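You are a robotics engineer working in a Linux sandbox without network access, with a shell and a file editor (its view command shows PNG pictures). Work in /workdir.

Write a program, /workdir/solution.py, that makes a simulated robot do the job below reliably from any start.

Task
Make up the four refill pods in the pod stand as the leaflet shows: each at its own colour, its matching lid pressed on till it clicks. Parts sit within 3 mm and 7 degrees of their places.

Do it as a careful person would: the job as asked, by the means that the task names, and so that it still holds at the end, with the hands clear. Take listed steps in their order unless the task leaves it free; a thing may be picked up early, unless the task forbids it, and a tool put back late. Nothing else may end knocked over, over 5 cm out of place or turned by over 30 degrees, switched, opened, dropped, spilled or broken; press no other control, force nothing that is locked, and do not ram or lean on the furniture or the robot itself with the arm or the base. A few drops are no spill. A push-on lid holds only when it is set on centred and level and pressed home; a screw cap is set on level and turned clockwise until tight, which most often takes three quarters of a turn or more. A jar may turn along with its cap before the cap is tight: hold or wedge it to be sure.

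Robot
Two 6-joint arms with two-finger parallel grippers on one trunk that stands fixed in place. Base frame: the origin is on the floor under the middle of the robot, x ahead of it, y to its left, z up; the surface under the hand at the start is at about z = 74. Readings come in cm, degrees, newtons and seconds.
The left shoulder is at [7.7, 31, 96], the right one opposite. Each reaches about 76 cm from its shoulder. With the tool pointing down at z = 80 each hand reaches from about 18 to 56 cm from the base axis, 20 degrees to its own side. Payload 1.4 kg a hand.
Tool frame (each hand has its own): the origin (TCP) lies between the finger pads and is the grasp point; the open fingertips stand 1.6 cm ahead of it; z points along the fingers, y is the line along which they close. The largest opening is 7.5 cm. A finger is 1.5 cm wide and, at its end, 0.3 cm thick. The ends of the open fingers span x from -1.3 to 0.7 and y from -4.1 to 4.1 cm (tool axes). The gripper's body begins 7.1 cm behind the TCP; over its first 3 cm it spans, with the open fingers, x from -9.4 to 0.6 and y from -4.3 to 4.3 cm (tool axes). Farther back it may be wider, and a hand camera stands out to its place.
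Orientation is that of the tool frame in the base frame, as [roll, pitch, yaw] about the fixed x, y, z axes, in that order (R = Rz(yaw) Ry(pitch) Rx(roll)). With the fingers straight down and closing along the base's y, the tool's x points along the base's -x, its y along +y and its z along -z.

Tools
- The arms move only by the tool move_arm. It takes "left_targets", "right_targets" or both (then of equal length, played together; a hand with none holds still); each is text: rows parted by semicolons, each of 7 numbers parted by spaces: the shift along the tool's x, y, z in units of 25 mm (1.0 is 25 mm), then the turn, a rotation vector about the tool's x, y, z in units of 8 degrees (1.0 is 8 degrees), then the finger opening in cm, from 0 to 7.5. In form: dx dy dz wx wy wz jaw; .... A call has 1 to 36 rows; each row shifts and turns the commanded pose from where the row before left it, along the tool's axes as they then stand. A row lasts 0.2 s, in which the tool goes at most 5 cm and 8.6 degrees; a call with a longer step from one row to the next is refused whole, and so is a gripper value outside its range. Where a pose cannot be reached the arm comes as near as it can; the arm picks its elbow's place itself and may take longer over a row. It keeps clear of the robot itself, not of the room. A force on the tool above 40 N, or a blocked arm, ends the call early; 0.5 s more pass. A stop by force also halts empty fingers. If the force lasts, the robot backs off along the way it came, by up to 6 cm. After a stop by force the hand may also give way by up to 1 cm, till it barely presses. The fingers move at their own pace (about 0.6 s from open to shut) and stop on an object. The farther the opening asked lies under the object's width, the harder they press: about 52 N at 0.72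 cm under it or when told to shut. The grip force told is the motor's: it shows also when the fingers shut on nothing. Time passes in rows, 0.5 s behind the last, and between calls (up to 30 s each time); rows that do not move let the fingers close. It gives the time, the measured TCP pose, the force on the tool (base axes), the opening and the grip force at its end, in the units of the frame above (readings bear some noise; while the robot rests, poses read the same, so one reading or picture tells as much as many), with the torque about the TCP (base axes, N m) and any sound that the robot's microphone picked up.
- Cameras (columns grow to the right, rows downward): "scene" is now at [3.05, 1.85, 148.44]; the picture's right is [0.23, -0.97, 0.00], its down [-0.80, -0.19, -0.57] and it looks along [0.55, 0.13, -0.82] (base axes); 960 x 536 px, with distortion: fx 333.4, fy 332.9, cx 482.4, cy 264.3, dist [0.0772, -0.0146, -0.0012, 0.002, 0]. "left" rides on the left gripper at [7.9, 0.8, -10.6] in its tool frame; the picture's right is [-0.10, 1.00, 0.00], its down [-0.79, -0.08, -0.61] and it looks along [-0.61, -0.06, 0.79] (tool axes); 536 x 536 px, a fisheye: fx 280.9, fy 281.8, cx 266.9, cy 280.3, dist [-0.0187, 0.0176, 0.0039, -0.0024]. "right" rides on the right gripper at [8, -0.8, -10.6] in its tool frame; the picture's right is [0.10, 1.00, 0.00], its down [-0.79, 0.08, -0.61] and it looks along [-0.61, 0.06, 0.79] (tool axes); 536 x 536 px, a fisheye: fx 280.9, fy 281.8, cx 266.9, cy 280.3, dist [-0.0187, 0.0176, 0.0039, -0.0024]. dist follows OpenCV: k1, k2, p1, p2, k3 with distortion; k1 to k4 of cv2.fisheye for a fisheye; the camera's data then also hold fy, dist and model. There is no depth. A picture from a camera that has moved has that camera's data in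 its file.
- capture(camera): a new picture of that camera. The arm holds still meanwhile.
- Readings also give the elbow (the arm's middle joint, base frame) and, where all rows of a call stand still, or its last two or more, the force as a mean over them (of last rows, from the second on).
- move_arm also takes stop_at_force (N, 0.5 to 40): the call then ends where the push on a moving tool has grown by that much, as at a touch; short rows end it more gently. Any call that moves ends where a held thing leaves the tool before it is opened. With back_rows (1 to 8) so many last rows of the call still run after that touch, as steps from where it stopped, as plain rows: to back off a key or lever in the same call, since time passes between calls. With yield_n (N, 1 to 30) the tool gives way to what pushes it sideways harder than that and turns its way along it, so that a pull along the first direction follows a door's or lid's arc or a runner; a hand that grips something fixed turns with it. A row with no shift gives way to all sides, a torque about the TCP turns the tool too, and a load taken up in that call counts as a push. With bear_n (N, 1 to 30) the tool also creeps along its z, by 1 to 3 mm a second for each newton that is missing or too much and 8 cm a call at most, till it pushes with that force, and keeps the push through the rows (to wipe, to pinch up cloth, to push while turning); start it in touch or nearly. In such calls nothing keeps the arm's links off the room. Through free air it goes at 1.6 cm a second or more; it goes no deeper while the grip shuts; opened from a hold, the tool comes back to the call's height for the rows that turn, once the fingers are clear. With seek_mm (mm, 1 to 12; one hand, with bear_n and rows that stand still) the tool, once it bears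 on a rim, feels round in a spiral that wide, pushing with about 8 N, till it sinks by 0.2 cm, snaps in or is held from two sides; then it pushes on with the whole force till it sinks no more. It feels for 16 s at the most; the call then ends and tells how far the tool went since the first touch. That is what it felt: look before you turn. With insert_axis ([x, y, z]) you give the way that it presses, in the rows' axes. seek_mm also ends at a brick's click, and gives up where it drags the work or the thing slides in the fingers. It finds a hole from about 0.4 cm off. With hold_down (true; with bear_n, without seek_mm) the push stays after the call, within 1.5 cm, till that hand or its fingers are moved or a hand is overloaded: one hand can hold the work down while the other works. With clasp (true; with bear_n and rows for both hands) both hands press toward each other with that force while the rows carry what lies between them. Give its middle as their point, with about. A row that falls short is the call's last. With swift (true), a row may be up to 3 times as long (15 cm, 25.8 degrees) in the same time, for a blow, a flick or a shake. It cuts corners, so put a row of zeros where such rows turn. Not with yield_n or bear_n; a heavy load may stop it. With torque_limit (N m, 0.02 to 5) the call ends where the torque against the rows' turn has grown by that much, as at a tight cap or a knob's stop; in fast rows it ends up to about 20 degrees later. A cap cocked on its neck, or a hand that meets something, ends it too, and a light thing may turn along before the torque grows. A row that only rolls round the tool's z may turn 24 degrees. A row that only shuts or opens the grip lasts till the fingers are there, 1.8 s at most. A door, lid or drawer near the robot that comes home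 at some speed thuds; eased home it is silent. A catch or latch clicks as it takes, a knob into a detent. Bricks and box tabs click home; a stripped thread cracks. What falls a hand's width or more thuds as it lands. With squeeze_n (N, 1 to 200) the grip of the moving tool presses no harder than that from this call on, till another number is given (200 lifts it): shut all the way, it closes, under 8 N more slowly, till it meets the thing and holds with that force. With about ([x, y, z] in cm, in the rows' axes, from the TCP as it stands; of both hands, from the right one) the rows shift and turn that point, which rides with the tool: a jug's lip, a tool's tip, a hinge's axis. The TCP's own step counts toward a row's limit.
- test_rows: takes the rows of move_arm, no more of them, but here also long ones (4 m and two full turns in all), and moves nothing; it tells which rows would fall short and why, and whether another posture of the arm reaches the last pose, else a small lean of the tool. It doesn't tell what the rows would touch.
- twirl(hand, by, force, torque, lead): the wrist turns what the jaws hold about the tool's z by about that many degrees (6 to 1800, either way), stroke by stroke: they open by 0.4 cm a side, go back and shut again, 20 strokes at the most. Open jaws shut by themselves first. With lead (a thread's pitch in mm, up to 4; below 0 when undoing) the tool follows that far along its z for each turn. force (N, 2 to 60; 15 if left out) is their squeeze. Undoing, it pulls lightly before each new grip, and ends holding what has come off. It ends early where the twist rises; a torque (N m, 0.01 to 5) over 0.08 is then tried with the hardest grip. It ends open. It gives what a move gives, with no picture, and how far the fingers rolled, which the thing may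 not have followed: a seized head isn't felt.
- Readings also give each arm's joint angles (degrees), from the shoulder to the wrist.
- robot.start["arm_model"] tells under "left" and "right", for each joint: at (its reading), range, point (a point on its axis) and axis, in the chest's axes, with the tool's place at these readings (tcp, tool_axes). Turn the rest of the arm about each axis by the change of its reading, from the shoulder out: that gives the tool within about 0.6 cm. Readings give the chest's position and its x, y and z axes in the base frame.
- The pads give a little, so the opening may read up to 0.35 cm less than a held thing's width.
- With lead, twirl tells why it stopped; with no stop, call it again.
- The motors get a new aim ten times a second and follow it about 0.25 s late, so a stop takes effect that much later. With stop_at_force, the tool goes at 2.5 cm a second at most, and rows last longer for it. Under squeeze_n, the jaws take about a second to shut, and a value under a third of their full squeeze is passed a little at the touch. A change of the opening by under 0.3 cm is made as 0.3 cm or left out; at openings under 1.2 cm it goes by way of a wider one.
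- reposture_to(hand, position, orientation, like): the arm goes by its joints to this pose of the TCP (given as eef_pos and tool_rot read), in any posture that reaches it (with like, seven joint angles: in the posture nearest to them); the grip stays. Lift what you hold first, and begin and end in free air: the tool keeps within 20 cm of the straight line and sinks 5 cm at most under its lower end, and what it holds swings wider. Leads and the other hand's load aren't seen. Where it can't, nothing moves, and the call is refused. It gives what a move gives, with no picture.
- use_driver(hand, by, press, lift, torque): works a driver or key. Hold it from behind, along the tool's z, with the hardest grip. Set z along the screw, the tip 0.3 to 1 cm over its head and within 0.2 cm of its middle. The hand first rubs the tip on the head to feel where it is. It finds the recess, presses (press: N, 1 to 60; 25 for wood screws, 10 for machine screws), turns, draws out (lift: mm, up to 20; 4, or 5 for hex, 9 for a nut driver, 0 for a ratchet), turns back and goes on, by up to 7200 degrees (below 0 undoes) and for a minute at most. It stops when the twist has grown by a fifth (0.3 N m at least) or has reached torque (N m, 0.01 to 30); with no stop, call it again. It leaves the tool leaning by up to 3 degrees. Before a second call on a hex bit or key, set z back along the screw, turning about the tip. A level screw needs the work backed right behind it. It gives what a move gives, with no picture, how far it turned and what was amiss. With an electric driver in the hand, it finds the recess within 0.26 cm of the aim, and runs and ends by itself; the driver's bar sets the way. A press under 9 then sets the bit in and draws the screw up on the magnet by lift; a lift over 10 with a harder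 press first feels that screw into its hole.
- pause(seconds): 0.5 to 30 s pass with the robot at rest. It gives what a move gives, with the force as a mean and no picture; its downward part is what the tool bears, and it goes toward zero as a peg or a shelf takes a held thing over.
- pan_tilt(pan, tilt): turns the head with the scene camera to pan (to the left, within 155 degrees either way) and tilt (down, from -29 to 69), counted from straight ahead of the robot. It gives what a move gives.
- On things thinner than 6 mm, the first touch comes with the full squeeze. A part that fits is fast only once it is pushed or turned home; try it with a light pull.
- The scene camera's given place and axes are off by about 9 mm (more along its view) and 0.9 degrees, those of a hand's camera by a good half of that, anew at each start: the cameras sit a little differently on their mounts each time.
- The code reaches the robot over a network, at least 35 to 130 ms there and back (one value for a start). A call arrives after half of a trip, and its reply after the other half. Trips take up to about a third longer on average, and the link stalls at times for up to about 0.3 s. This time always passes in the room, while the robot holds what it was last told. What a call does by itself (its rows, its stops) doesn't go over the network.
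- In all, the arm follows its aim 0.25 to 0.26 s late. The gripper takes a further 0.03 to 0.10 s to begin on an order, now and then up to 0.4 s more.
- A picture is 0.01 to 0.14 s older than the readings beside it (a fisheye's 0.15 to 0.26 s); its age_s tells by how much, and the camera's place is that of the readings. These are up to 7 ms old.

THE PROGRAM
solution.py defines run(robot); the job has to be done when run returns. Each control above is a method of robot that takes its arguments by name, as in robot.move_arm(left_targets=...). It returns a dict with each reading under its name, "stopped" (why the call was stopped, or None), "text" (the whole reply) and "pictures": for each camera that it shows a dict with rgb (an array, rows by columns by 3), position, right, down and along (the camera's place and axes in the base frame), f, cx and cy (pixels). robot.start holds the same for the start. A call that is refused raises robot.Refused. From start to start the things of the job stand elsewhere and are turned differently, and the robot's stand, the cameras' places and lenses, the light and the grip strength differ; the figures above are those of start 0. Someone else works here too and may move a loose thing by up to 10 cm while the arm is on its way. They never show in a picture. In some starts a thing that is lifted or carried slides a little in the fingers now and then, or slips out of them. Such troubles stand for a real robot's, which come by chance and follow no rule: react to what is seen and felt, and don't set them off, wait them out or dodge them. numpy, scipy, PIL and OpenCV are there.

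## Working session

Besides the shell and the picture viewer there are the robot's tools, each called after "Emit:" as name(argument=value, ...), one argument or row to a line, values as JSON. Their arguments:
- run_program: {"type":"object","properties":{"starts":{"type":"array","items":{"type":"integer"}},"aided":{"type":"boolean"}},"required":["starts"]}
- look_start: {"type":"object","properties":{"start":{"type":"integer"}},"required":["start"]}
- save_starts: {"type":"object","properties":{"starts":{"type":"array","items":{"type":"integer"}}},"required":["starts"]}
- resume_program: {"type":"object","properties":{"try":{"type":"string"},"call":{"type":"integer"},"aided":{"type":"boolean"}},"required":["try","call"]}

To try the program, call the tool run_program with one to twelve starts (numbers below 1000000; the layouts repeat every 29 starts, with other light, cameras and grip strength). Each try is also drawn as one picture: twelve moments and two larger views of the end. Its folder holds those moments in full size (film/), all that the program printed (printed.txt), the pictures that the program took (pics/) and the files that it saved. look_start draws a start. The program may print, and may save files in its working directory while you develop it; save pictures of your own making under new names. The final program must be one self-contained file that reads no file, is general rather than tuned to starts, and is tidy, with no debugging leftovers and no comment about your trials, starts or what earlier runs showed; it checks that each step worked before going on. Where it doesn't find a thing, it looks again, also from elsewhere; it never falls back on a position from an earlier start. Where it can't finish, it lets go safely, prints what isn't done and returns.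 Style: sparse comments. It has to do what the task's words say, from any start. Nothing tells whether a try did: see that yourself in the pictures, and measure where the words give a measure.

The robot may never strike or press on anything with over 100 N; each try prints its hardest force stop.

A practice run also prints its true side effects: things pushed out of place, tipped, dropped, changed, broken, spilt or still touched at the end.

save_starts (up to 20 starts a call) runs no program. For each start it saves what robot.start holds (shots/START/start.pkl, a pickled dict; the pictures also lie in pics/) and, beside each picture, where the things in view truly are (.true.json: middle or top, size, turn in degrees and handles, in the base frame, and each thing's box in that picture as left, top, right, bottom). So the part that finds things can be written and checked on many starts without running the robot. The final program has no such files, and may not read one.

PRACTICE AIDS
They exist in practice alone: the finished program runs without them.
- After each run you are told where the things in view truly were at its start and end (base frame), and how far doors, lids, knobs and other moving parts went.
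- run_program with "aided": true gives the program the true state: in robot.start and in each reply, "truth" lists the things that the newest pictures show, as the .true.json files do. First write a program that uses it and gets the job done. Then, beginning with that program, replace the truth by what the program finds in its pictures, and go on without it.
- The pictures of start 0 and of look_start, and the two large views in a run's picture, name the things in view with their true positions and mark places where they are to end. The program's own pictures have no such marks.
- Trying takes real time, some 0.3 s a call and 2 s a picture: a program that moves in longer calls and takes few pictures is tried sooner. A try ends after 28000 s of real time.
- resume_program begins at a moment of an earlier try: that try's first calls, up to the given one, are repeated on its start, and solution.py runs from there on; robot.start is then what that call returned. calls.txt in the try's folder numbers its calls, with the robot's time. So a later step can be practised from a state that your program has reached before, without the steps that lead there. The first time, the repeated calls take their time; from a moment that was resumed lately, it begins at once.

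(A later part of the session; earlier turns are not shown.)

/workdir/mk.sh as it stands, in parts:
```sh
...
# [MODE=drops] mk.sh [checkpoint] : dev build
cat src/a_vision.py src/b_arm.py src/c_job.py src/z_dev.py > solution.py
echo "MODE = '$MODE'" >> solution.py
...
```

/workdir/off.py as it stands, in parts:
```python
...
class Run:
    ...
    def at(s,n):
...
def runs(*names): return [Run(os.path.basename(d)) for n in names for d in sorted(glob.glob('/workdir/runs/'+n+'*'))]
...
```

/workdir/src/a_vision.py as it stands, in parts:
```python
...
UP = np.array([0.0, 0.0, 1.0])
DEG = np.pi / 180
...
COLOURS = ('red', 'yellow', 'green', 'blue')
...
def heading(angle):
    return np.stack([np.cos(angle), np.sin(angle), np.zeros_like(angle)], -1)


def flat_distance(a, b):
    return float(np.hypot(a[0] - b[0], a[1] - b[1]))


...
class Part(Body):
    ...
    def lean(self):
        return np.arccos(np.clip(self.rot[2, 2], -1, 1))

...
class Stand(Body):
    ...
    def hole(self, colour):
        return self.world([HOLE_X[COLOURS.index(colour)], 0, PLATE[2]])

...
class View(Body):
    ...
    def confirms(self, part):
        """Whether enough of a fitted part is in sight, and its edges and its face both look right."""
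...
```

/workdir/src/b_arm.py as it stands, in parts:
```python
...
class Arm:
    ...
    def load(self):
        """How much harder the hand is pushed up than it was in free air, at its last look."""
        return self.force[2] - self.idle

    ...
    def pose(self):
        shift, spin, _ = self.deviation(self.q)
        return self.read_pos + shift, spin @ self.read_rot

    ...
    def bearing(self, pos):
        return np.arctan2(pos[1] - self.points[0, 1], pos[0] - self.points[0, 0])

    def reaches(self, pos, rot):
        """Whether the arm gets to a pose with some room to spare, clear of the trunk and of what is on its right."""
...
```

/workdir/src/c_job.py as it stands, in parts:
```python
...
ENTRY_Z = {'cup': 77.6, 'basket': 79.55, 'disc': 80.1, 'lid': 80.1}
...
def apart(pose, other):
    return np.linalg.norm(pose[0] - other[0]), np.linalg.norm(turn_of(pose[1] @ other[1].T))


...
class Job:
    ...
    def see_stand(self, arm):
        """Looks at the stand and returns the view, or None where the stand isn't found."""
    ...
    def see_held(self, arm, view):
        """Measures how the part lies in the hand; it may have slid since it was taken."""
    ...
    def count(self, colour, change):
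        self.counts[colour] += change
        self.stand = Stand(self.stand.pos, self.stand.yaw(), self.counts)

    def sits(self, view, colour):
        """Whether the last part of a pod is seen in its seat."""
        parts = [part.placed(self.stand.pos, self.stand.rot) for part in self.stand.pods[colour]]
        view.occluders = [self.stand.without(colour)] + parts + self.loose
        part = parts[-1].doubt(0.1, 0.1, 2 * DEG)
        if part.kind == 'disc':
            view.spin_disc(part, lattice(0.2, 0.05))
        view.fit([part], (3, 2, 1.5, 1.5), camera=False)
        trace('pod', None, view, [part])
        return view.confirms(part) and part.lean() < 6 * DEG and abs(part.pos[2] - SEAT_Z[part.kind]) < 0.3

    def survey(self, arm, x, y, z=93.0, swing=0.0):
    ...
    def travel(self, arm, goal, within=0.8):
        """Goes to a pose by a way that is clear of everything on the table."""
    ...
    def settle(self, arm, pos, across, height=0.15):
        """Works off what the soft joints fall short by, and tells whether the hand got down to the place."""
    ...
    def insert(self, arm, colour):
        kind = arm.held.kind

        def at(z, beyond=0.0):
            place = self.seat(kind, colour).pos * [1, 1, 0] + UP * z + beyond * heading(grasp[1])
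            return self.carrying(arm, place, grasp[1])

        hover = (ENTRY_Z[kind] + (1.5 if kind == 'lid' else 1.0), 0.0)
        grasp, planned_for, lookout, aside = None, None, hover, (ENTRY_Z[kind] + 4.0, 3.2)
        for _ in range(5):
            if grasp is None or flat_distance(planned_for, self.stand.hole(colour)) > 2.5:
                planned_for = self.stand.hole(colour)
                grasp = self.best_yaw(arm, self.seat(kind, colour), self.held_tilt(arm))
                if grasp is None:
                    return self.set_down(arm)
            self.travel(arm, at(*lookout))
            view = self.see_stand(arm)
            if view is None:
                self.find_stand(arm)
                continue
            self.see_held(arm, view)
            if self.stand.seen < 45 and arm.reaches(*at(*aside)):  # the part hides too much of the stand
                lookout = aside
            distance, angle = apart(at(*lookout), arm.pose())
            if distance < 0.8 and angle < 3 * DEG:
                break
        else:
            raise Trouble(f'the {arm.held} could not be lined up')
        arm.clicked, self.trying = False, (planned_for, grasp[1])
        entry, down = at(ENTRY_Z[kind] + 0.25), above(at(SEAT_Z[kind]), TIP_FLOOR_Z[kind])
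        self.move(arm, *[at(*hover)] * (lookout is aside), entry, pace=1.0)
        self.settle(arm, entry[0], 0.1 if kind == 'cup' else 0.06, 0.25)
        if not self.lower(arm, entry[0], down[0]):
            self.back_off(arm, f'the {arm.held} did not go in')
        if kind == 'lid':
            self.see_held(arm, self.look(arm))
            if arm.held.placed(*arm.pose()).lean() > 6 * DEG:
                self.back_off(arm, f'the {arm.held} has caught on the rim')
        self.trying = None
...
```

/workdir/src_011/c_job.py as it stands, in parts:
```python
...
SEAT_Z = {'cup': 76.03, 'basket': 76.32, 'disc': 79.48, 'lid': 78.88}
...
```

View /workdir/tmp/a.png

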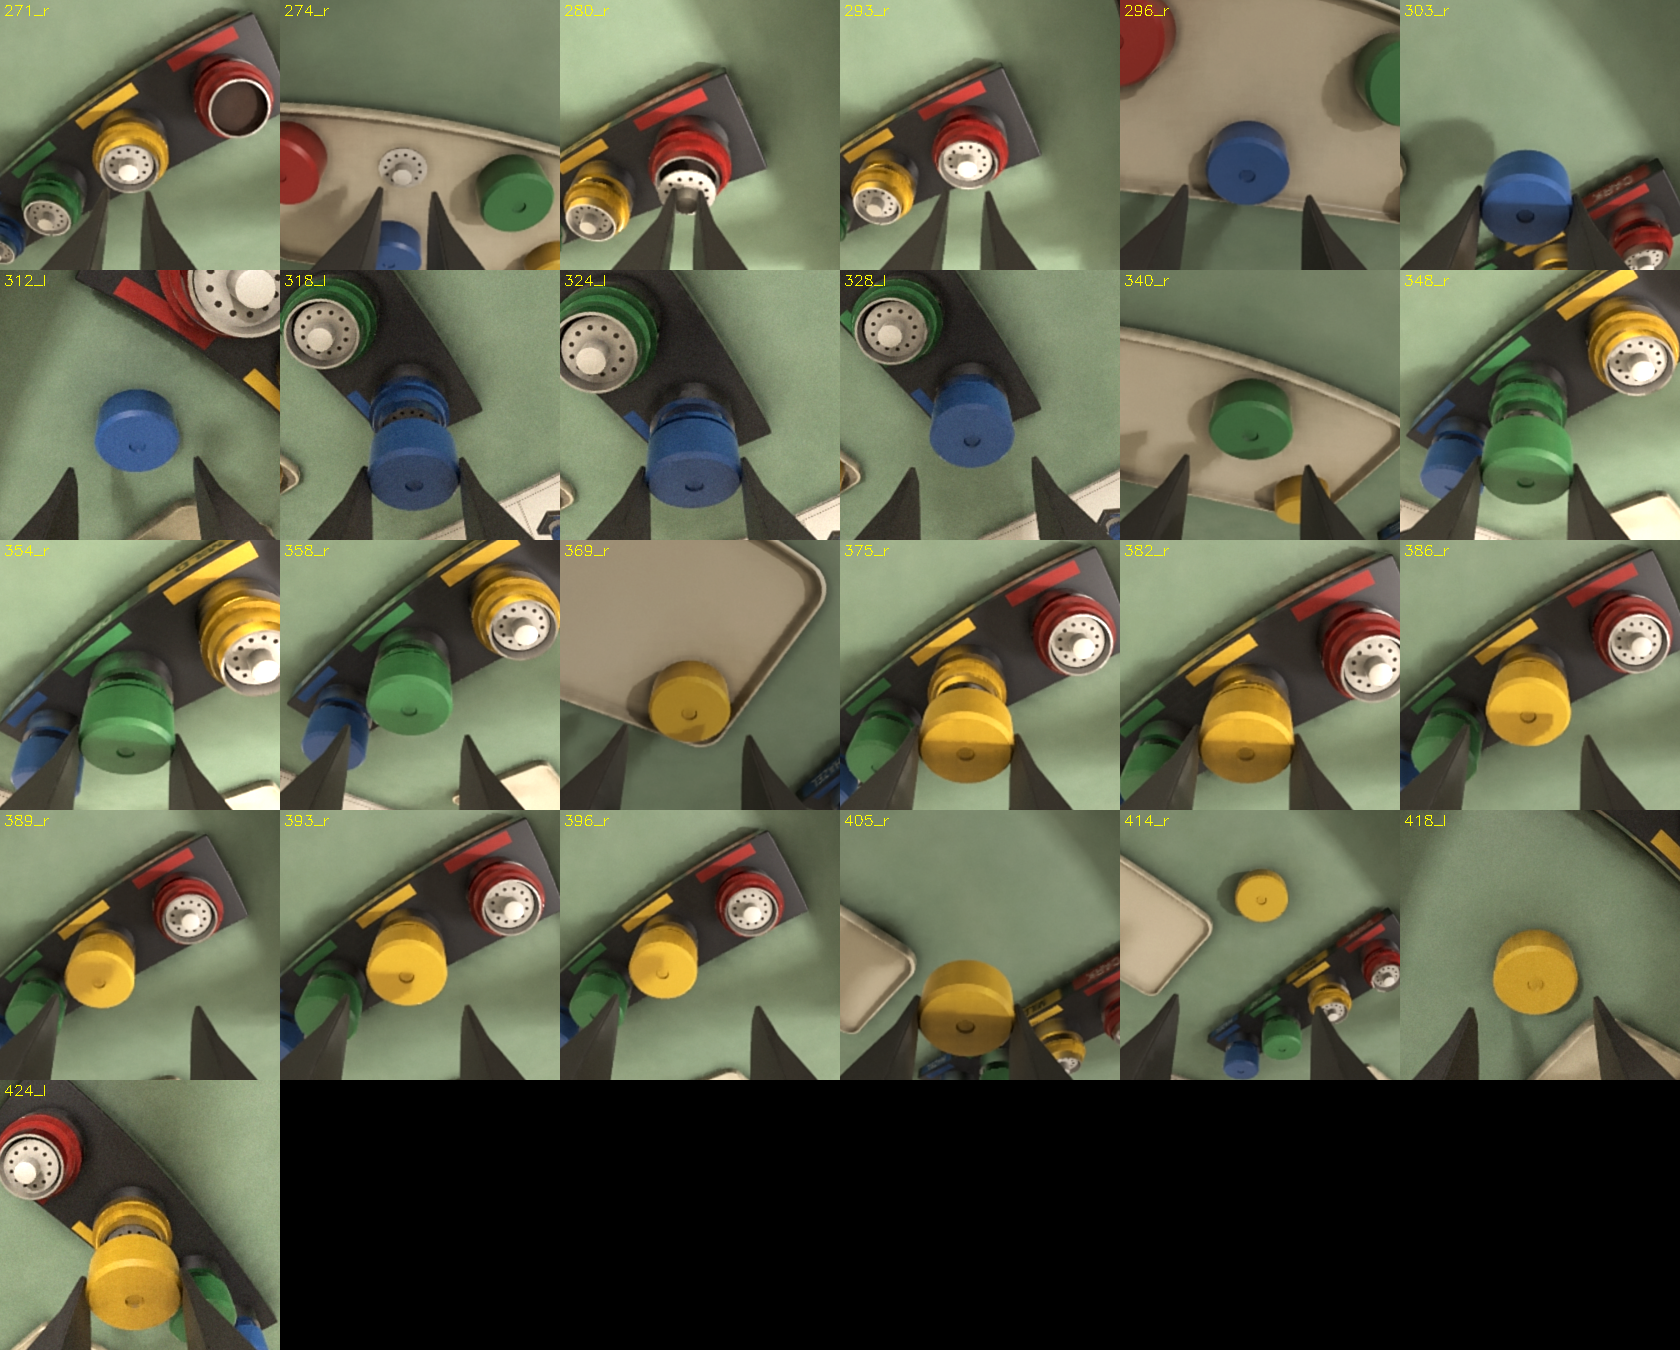

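```bash
cd /workdir; grep -h " pod .* lid" runs/027_start113/debug.txt runs/027_start109/debug.txt | cut -c1-170; python - <<'E'
import glob,re,numpy as np
rows=[]
for f in sorted(glob.glob('/workdir/runs/02[0-7]_*/debug.txt')):
    for l in open(f):
        m=re.match(r'#(\d+) pod (.*?) \[([^\]]*)\] lean \[([^\]]*)\] m ([\d.]+) (\d+) .*TRUE \[(.*?)\] \[(.*?)\] tilt (\d+)',l)
        if m:
            p=np.array(m.group(3).split(),float); le=np.hypot(*np.array(m.group(4).split(),float))
            t=np.array(m.group(7).split(','),float); tz=np.array(m.group(8).split(','),float)
            rows.append((m.group(2),p[2],le,float(m.group(5)),int(m.group(6)),np.hypot(*(t-p[:2])),tz[0],int(m.group(9)),f.split('/')[-2],m.group(1)))
for kind in('cup','basket','disc','lid'):
    R=[r for r in rows if kind in r[0] and r[5]<1.5 and r[7]<=3]
    A=np.array([r[1:5] for r in R])
    print(kind,len(R)); print(np.percentile(A,[0,1,5,50,95,99,100],axis=0).round(2).T)
    if kind=='lid':
        for r in sorted(R,key=lambda r:-r[1])[:8]: print(r)
        for r in sorted(R,key=lambda r:r[3])[:8]: print(r)
E
```

```text
#291 pod blue lid [52.34  6.46 79.03] lean [-0.65 -0.01] m 0.87 85 moved [-0.07  0.05  0.1 ] TRUE [51.1, -12.1] [74.4, 76.7] tilt 0
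#323 pod green lid [44.62  6.46 79.12] lean [-0.11  0.23] m 0.95 82 moved [-0.15 -0.13  0.19] TRUE [44.6, 6.4] [78.9, 81.3] tilt 0
#352 pod yellow lid [36.89  6.42 79.18] lean [0.09 0.33] m 0.98 87 moved [-0.11 -0.15  0.24] TRUE [36.8, 6.5] [78.9, 81.3] tilt 0
#376 pod red lid [29.06  6.46 79.11] lean [0.07 0.32] m 0.95 88 moved [-0.06 -0.1   0.17] TRUE [29.0, 6.7] [78.9, 81.3] tilt 0
#305 pod red lid [56.71 14.35 79.04] lean [-0.74  0.27] m 0.89 83 moved [-0.08  0.02  0.12] TRUE [57.3, 14.6] [78.9, 81.3] tilt 0
#348 pod yellow lid [49.43 11.22 79.19] lean [ 0.   -0.08] m 0.98 85 moved [-0.12  0.08  0.3 ] TRUE [50.3, 11.5] [78.9, 81.3] tilt 0
#351 pod yellow lid [49.49 11.45 79.16] lean [-0.08 -0.08] m 0.98 81 moved [-0.14  0.1   0.24] TRUE [50.3, 11.5] [78.9, 81.3] tilt 0
#354 pod yellow lid [49.42 11.26 79.16] lean [ 0.09 -0.12] m 0.98 86 moved [-0.16  0.1   0.24] TRUE [50.3, 11.5] [78.9, 81.3] tilt 0
#389 pod green lid [43.38  8.05 79.08] lean [ 0.14 -0.03] m 0.98 85 moved [-0.1  -0.09  0.16] TRUE [43.0, 8.4] [78.9, 81.3] tilt 0
#427 pod blue lid [35.83  5.02 79.1 ] lean [-0.19  0.03] m 0.94 84 moved [-0.11 -0.05  0.14] TRUE [43.0, 8.4] [78.8, 81.2] tilt 0
cup 158
[[7.602e+01 7.602e+01 7.604e+01 7.609e+01 7.613e+01 7.614e+01 7.615e+01]
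 [0.000e+00 3.000e-02 6.000e-02 2.800e-01 5.900e-01 7.200e-01 8.600e-01]
 [8.000e-01 8.500e-01 8.600e-01 9.400e-01 1.000e+00 1.000e+00 1.000e+00]
 [8.600e+01 8.600e+01 8.600e+01 8.800e+01 9.000e+01 9.043e+01 9.100e+01]]
basket 154
[[76.31 76.31 76.33 76.35 76.38 76.39 76.4 ]
 [ 0.1   0.13  0.2   0.54  1.19  1.77  1.84]
 [ 0.78  0.81  0.86  0.99  1.    1.    1.  ]
 [85.   85.   85.   85.   85.   85.   85.  ]]
disc 155
[[79.38 79.39 79.4  79.46 79.52 79.53 79.54]
 [ 1.33  1.36  1.49  1.95  2.54  2.88  2.91]
 [ 0.89  0.91  0.93  0.95  1.    1.    1.  ]
 [59.   60.   61.   66.   67.   70.   70.  ]]
lid 125
[[7.897e+01 7.898e+01 7.900e+01 7.908e+01 7.916e+01 7.918e+01 7.919e+01]
 [4.000e-02 6.000e-02 8.000e-02 4.300e-01 9.500e-01 1.160e+00 1.240e+00]
 [7.600e-01 7.900e-01 8.100e-01 9.300e-01 9.800e-01 9.900e-01 9.900e-01]
 [7.700e+01 7.800e+01 7.900e+01 8.500e+01 8.800e+01 8.900e+01 9.000e+01]]
('yellow lid', np.float64(79.19), np.float64(0.08), 0.98, 85, np.float64(0.9139474820797939), np.float64(78.9), 0, '027_start109', '348')
('yellow lid', np.float64(79.18), np.float64(0.36124783736376886), 0.98, 85, np.float64(0.21023796041628723), np.float64(78.9), 0, '021_start36', '477')
('yellow lid', np.float64(79.18), np.float64(0.4301162633521313), 0.98, 88, np.float64(0.09000000000000341), np.float64(78.9), 0, '022_start55', '390')
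('yellow lid', np.float64(79.18), np.float64(0.3420526275297414), 0.98, 87, np.float64(0.12041594578792555), np.float64(78.9), 0, '027_start113', '352')
('green lid', np.float64(79.17), np.float64(0.05385164807134504), 0.94, 86, np.float64(0.34655446902327053), np.float64(78.9), 0, '022_start61', '410')
('green lid', np.float64(79.16), np.float64(0.5813776741499453), 0.93, 88, np.float64(0.34000000000000385), np.float64(78.9), 0, '020_start32', '348')
('yellow lid', np.float64(79.16), np.float64(0.3452535300326414), 0.98, 85, np.float64(0.2700000000000031), np.float64(78.9), 0, '020_start52', '354')
('yellow lid', np.float64(79.16), np.float64(0.1131370849898476), 0.98, 81, np.float64(0.8115417426109345), np.float64(78.9), 0, '027_start109', '351')
('green lid', np.float64(79.07), np.float64(0.5807753438292641), 0.76, 80, np.float64(0.08062257748298356), np.float64(78.9), 0, '021_start42', '379')
('blue lid', np.float64(79.09), np.float64(0.21470910553583888), 0.79, 85, np.float64(0.7324616030892003), np.float64(78.9), 0, '020_start53', '310')
('blue lid', np.float64(79.04), np.float64(0.47759815745038214), 0.79, 87, np.float64(0.226715680975093), np.float64(78.9), 0, '021_start42', '334')
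('red lid', np.float64(79.0), np.float64(0.6505382386916237), 0.79, 78, np.float64(0.3006659275674624), np.float64(78.9), 0, '021_start42', '470')
('red lid', np.float64(79.02), np.float64(0.5060632371551999), 0.8, 82, np.float64(1.125388821696747), np.float64(78.9), 0, '022_start48', '546')
('green lid', np.float64(79.07), np.float64(0.5930430001273095), 0.81, 79, np.float64(0.03162277660168424), np.float64(78.9), 0, '020_start42', '380')
('red lid', np.float64(79.05), np.float64(0.43278170016764805), 0.81, 83, np.float64(0.7692203845452892), np.float64(78.9), 0, '024_start46', '184')
('blue lid', np.float64(79.02), np.float64(0.5315072906367325), 0.83, 86, np.float64(0.16124515496597241), np.float64(78.9), 0, '020_start42', '337')
```

```bash
cd /workdir; python - <<'E'
import glob,re,numpy as np
rows=[]
for f in sorted(glob.glob('/workdir/runs/0[12][0-9]_*/debug.txt')):
    for l in open(f):
        m=re.match(r'#(\d+) pod (.*?) \[([^\]]*)\] lean \[([^\]]*)\] m ([\d.]+) (\d+) .*TRUE \[(.*?)\] \[(.*?)\] tilt (\d+)',l)
        if m and 'lid' in m.group(2):
            p=np.array(m.group(3).split(),float); le=np.hypot(*np.array(m.group(4).split(),float))
            t=np.array(m.group(7).split(','),float); tz=np.array(m.group(8).split(','),float)
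            if np.hypot(*(t-p[:2]))<1.5 and (int(m.group(9))>2 or tz[1]>81.45 or p[2]>79.2 or le>2): print(f.split('/')[-2],l[:170].strip())
E
grep -n "sit right" runs/0[12]*/debug.txt | cut -c1-120 | awk -F: '{print $1}' | uniq -c
```

```text
010_start10 #314 pod green lid [50.95  6.28 78.88] lean [-2.69  1.48] m 0.69 87 moved [-0.01 -0.04  0.  ] TRUE [51.6, 7.0] [78.9, 81.3] tilt 0
011_start14 #343 pod red lid [42.76  8.75 79.22] lean [-0.35 -0.5 ] m 0.89 83 moved [-0.2  -0.33  0.34] TRUE [42.9, 9.0] [78.9, 81.3] tilt 0
011_start6 #322 pod green lid [44.92 23.03 79.11] lean [-2.44 -0.51] m 0.77 82 moved [-0.26  0.09  0.22] TRUE [45.4, 23.0] [78.9, 81.3] tilt 0
011_start6 #486 pod red lid [29.64 19.85 79.16] lean [-2.35 -0.38] m 0.78 85 moved [-0.26  0.14  0.29] TRUE [30.1, 20.1] [78.9, 81.3] tilt 0
011_start8 #346 pod red lid [42.01  0.69 78.97] lean [-0.34 -2.42] m 0.78 82 moved [-0.07 -0.06  0.09] TRUE [41.8, 0.6] [78.9, 81.3] tilt 0
022_start47 #592 pod blue lid [31.26 19.45 78.88] lean [-0.87 -2.54] m 0.36 83 moved [-0.13  0.04 -0.  ] TRUE [32.1, 19.5] [80.7, 83.1] tilt 180
022_start47 #595 pod blue lid [31.31 19.47 78.9 ] lean [-1.77 -1.99] m 0.45 82 moved [-0.04  0.04  0.02] TRUE [32.1, 19.5] [80.7, 83.1] tilt 180
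022_start47 #632 pod blue lid [31.41 19.44 78.97] lean [ 2.78 -0.63] m 0.35 84 moved [0.14 0.05 0.09] TRUE [32.6, 19.5] [80.7, 83.1] tilt 180
022_start47 #666 pod blue lid [31.3  19.42 78.85] lean [ 0.43 -1.46] m 0.47 86 moved [-0.02  0.03 -0.03] TRUE [32.3, 19.5] [80.7, 83.1] tilt 180
022_start47 #669 pod blue lid [31.18 19.46 78.94] lean [ 1.26 -2.12] m 0.45 87 moved [-0.06  0.08  0.06] TRUE [32.3, 19.5] [80.7, 83.1] tilt 180
022_start47 #703 pod blue lid [31.26 19.42 78.88] lean [ 1.34 -1.65] m 0.54 89 moved [-0.06  0.05  0.  ] TRUE [32.3, 19.5] [80.7, 83.1] tilt 180
022_start47 #706 pod blue lid [31.27 19.47 78.9 ] lean [ 0.86 -1.72] m 0.43 87 moved [-0.03  0.06  0.02] TRUE [32.3, 19.5] [80.7, 83.1] tilt 180
022_start47 #740 pod blue lid [31.36 19.34 78.92] lean [4.21 0.91] m 0.39 84 moved [0.06 0.09 0.04] TRUE [32.6, 19.6] [80.7, 83.1] tilt 180
022_start47 #743 pod blue lid [31.45 19.44 78.91] lean [2.49 0.9 ] m 0.29 86 moved [0.16 0.08 0.04] TRUE [32.6, 19.6] [80.7, 83.1] tilt 180
022_start47 #777 pod blue lid [31.26 19.36 78.91] lean [1.05 0.24] m 0.45 87 moved [-0.04  0.08  0.03] TRUE [32.3, 19.6] [80.7, 83.1] tilt 180
022_start47 #780 pod blue lid [31.25 19.49 78.9 ] lean [ 1.45 -0.34] m 0.45 86 moved [-0.03  0.12  0.02] TRUE [32.3, 19.6] [80.7, 83.1] tilt 180
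022_start47 #816 pod blue lid [31.26 19.41 78.9 ] lean [ 0.56 -3.05] m 0.41 88 moved [-0.1   0.03  0.02] TRUE [32.2, 19.4] [80.7, 83.1] tilt 180
022_start47 #819 pod blue lid [31.37 19.44 78.9 ] lean [-0.94 -2.5 ] m 0.42 84 moved [0.   0.02 0.02] TRUE [32.2, 19.4] [80.7, 83.1] tilt 180
022_start47 #1103 pod blue lid [31.05 19.42 78.91] lean [ 1.82 -1.15] m 0.45 86 moved [-0.07  0.06  0.03] TRUE [32.3, 19.5] [80.7, 83.1] tilt 180
022_start47 #1106 pod blue lid [31.17 19.42 78.87] lean [ 1.65 -1.34] m 0.54 89 moved [-0.02  0.09 -0.  ] TRUE [32.3, 19.5] [80.7, 83.1] tilt 180
022_start47 #1147 pod blue lid [31.14 19.56 78.87] lean [-0.09  0.53] m 0.36 87 moved [-0.02  0.17 -0.01] TRUE [32.2, 19.7] [80.7, 83.1] tilt 180
022_start47 #1150 pod blue lid [31.15 19.52 78.82] lean [ 0.76 -0.32] m 0.43 86 moved [-0.03  0.21 -0.06] TRUE [32.2, 19.7] [80.7, 83.1] tilt 180
022_start47 #1310 pod blue lid [31.23 19.51 78.91] lean [1.56 0.73] m 0.3 87 moved [-0.04  0.06  0.03] TRUE [32.3, 19.7] [80.7, 83.1] tilt 180
      1 runs/010_start13/debug.txt
      1 runs/010_start25/debug.txt
      1 runs/011_start6/debug.txt
     15 runs/022_start47/debug.txt
```

```bash
cd /workdir; export OMP_NUM_THREADS=1 OPENBLAS_NUM_THREADS=1; cat > tmp/d3.py <<'E'
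exec(open('/workdir/off.py').read())
import re
PART=int(os.environ['PART'])
out=[]
for r in runs('020_','021_','022_start5','022_start6','022_start48','027_')[PART::2]:
    L=open(r.d+'/debug.txt').read().split('\n')
    for i,l in enumerate(L):
        m=re.match(r'#(\d+) stand ',l)
        if not(m and ' held disc' in L[i+1]): continue
        j=i+1
        while ' held ' in L[j]: j+=1
        if ' settle ' not in L[j]: continue
        n=int(m.group(1)); res='ok'; sets=[]
        for k in range(j,min(len(L),j+14)):
            if 'TROUBLE' in L[k] and 'go in' in L[k]: res='BAD';break
            if ' settle ' in L[k]: sets.append((int(L[k][1:].split()[0]),np.array(re.findall(r'\[([^\]]*)\]',L[k])[0].split(),float),np.array(re.findall(r'\[([^\]]*)\]',L[k])[1].split(),float)))
            if 'PLAN' in L[k] or ' stand ' in L[k]: break
        if n not in r.pic: continue
        try:
            job,arm=r.at(n); view=job.see_stand(arm); job.see_held(arm,view)
        except Exception as e: continue
        hp=view.held.pos
        colour=min(COLOURS,key=lambda c:flat_distance(job.stand.hole(c),hp))
        seat=job.seat('disc',colour).pos
        o=heading(arm.bearing(seat)); t=np.cross(UP,o)
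        d=seat-hp
        out.append((r.name,n,res,d@o,d@t,hp[2],flat_distance(seat,arm.points[0]),job.stand.seen,sets,o))
pickle.dump(out,open('/workdir/tmp/d3_%d.pkl'%PART,'wb'))
E
(PART=0 timeout 570 python - < tmp/d3.py &  PART=1 timeout 570 python - < tmp/d3.py; wait); python - <<'E'
import pickle,numpy as np
np.set_printoptions(precision=2,suppress=True)
R=pickle.load(open('/workdir/tmp/d3_0.pkl','rb'))+pickle.load(open('/workdir/tmp/d3_1.pkl','rb'))
print(len(R))
for r in R:
    if r[2]=='BAD':
        o=r[9];t=np.array([-o[1],o[0],0])
        print(r[0],r[1],'out %.2f side %.2f z %.1f reach %.0f seen %d'%r[3:8],[(s[0]-r[1],np.array([s[1]@o,s[1]@t,s[1][2]]),np.array([s[2]@o,s[2]@t,s[2][2]])) for s in r[8]])
H=[r for r in R if r[5]<83]
for lo,hi in((0,.15),(.15,.25),(.25,.4),(.4,.6),(.6,2)):
    S=[r for r in H if lo<=np.hypot(r[3],r[4])<hi]; print(lo,hi,len(S),sum(r[2]=='BAD' for r in S))
for lo,hi in((-2,-.3),(-.3,-.1),(-.1,.1),(.1,.3),(.3,2)):
    S=[r for r in H if lo<=r[3]<hi]; T=[r for r in H if lo<=r[4]<hi]; print('out',lo,hi,len(S),sum(r[2]=='BAD' for r in S),' side',len(T),sum(r[2]=='BAD' for r in T))
for lo,hi in((0,35),(35,42),(42,48),(48,52),(52,70)):
    S=[r for r in R if lo<=r[6]<hi]; print('reach',lo,hi,len(S),sum(r[2]=='BAD' for r in S))
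E
```

```text
154
020_start29 192 out -0.25 side -0.36 z 81.4 reach 55 seen 119 [(6, array([ 0.12, -0.  ,  0.21]), array([-3.66, -0.56, -0.2 ])), (7, array([-0.24, -0.01,  0.35]), array([ 1.02, -0.5 , 10.4 ]))]
020_start44 187 out 0.07 side 0.22 z 81.2 reach 53 seen 88 [(6, array([-0.12,  0.06, -0.1 ]), array([ 2.38, -0.02,  0.  ])), (8, array([-0.07, -0.08,  0.31]), array([-2.43, -0.11,  5.9 ]))]
021_start33 244 out 0.04 side 0.50 z 80.7 reach 51 seen 60 [(3, array([-0.02, -0.01, -0.08]), array([ 0.01,  0.14, -0.2 ])), (5, array([-0.17, -0.05,  0.37]), array([-1.85, -0.17,  7.4 ]))]
021_start33 277 out -2.98 side -0.13 z 84.1 reach 44 seen 68 [(6, array([0.04, 0.01, 0.05]), array([-0.62,  0.15,  0.8 ])), (7, array([ 0.  , -0.05,  0.44]), array([ 1.08,  0.08, 10.3 ]))]
021_start37 259 out 0.35 side -0.04 z 81.5 reach 51 seen 56 [(6, array([ 0.03, -0.03,  0.03]), array([1.29, 0.16, 0.3 ])), (7, array([-0.23,  0.04,  0.43]), array([ 3.47, -0.01,  7.1 ]))]
027_start118 190 out 0.02 side 0.74 z 80.8 reach 56 seen 49 [(4, array([-0.02, -0.04, -0.09]), array([ 1.86,  0.31, -0.1 ])), (6, array([-0.12,  0.01,  0.34]), array([-3.61,  0.01,  7.8 ]))]
021_start38 257 out -0.09 side 0.64 z 80.6 reach 54 seen 145 [(2, array([-0.01, -0.  , -0.11]), array([-1.03,  0.02,  0.2 ])), (3, array([-0.02, -0.01,  0.58]), array([ 0.75, -1.19,  7.3 ]))]
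021_start51 246 out -0.08 side -0.29 z 80.9 reach 53 seen 50 [(3, array([-0.03,  0.01, -0.07]), array([ 2.12, -0.32,  1.3 ])), (4, array([-0.2 , -0.04,  0.44]), array([ 1.7 , -0.03,  5.8 ]))]
022_start55 179 out -0.09 side 0.38 z 81.2 reach 52 seen 55 [(3, array([-0.02,  0.01, -0.04]), array([ 1.48, -0.26, -0.9 ])), (5, array([ 0.15, -0.12,  0.41]), array([-0.14,  0.72, 10.3 ]))]
0 0.15 41 0
0.15 0.25 43 1
0.25 0.4 32 3
0.4 0.6 25 2
0.6 2 7 2
out -2 -0.3 6 0  side 22 1
out -0.3 -0.1 33 1  side 37 1
out -0.1 0.1 74 6  side 53 1
out 0.1 0.3 26 0  side 24 1
out 0.3 2 9 1  side 12 4
reach 0 35 18 0
reach 35 42 27 0
reach 42 48 52 1
reach 48 52 22 2
reach 52 70 35 6
```

```bash
cd /workdir; python - <<'E'
def sub(f,old,new):
    s=open('src/'+f).read(); assert s.count(old)==1,(f,old,s.count(old)); open('src/'+f,'w').write(s.replace(old,new))
J='c_job.py'
sub(J,"""        return view.confirms(part) and part.lean() < 6 * DEG and abs(part.pos[2] - SEAT_Z[part.kind]) < 0.3
""","""        play = 0.45 if part.kind == 'lid' else 0.3  # a lid is not yet pressed home
        return view.confirms(part) and part.lean() < 6 * DEG and abs(part.pos[2] - SEAT_Z[part.kind]) < play
""")
sub(J,"""        hover = (ENTRY_Z[kind] + (1.5 if kind == 'lid' else 1.0), 0.0)
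        grasp, planned_for, lookout, aside = None, None, hover, (ENTRY_Z[kind] + 4.0, 3.2)
        for _ in range(5):
""","""        hover = (ENTRY_Z[kind] + (1.5 if kind == 'lid' else 1.0), 0.0)
        asides = [(ENTRY_Z[kind] + up, beyond) for up, beyond in ((4.0, 3.2), (4.0, 2.0), (2.5, 2.0))]
        grasp, planned_for, lookout = None, None, hover
        for looks in range(5):
""")
sub(J,"""            self.travel(arm, at(*lookout))
            view = self.see_stand(arm)
""","""            self.travel(arm, at(*lookout))
            if looks:
                self.settle(arm, at(*lookout)[0], 0.15, 0.4)
            view = self.see_stand(arm)
""")
sub(J,"""            if self.stand.seen < 45 and arm.reaches(*at(*aside)):  # the part hides too much of the stand
                lookout = aside
            distance, angle = apart(at(*lookout), arm.pose())
            if distance < 0.8 and angle < 3 * DEG:
""","""            if self.stand.seen < 45 and lookout is hover:  # the part hides too much of the stand
                lookout = next((aside for aside in asides if arm.reaches(*at(*aside))), hover)
            distance, angle = apart(at(*lookout), arm.pose())
            if distance < 0.8 and angle < 3 * DEG and (looks or kind in ('cup', 'basket')):  # the others have less play
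""")
sub(J,"""*[at(*hover)] * (lookout is aside), entry""","""*[at(*hover)] * (lookout is not hover), entry""")
E
awk 'length>120' src/c_job.py; ./mk.sh
```

```text
(no output)
```

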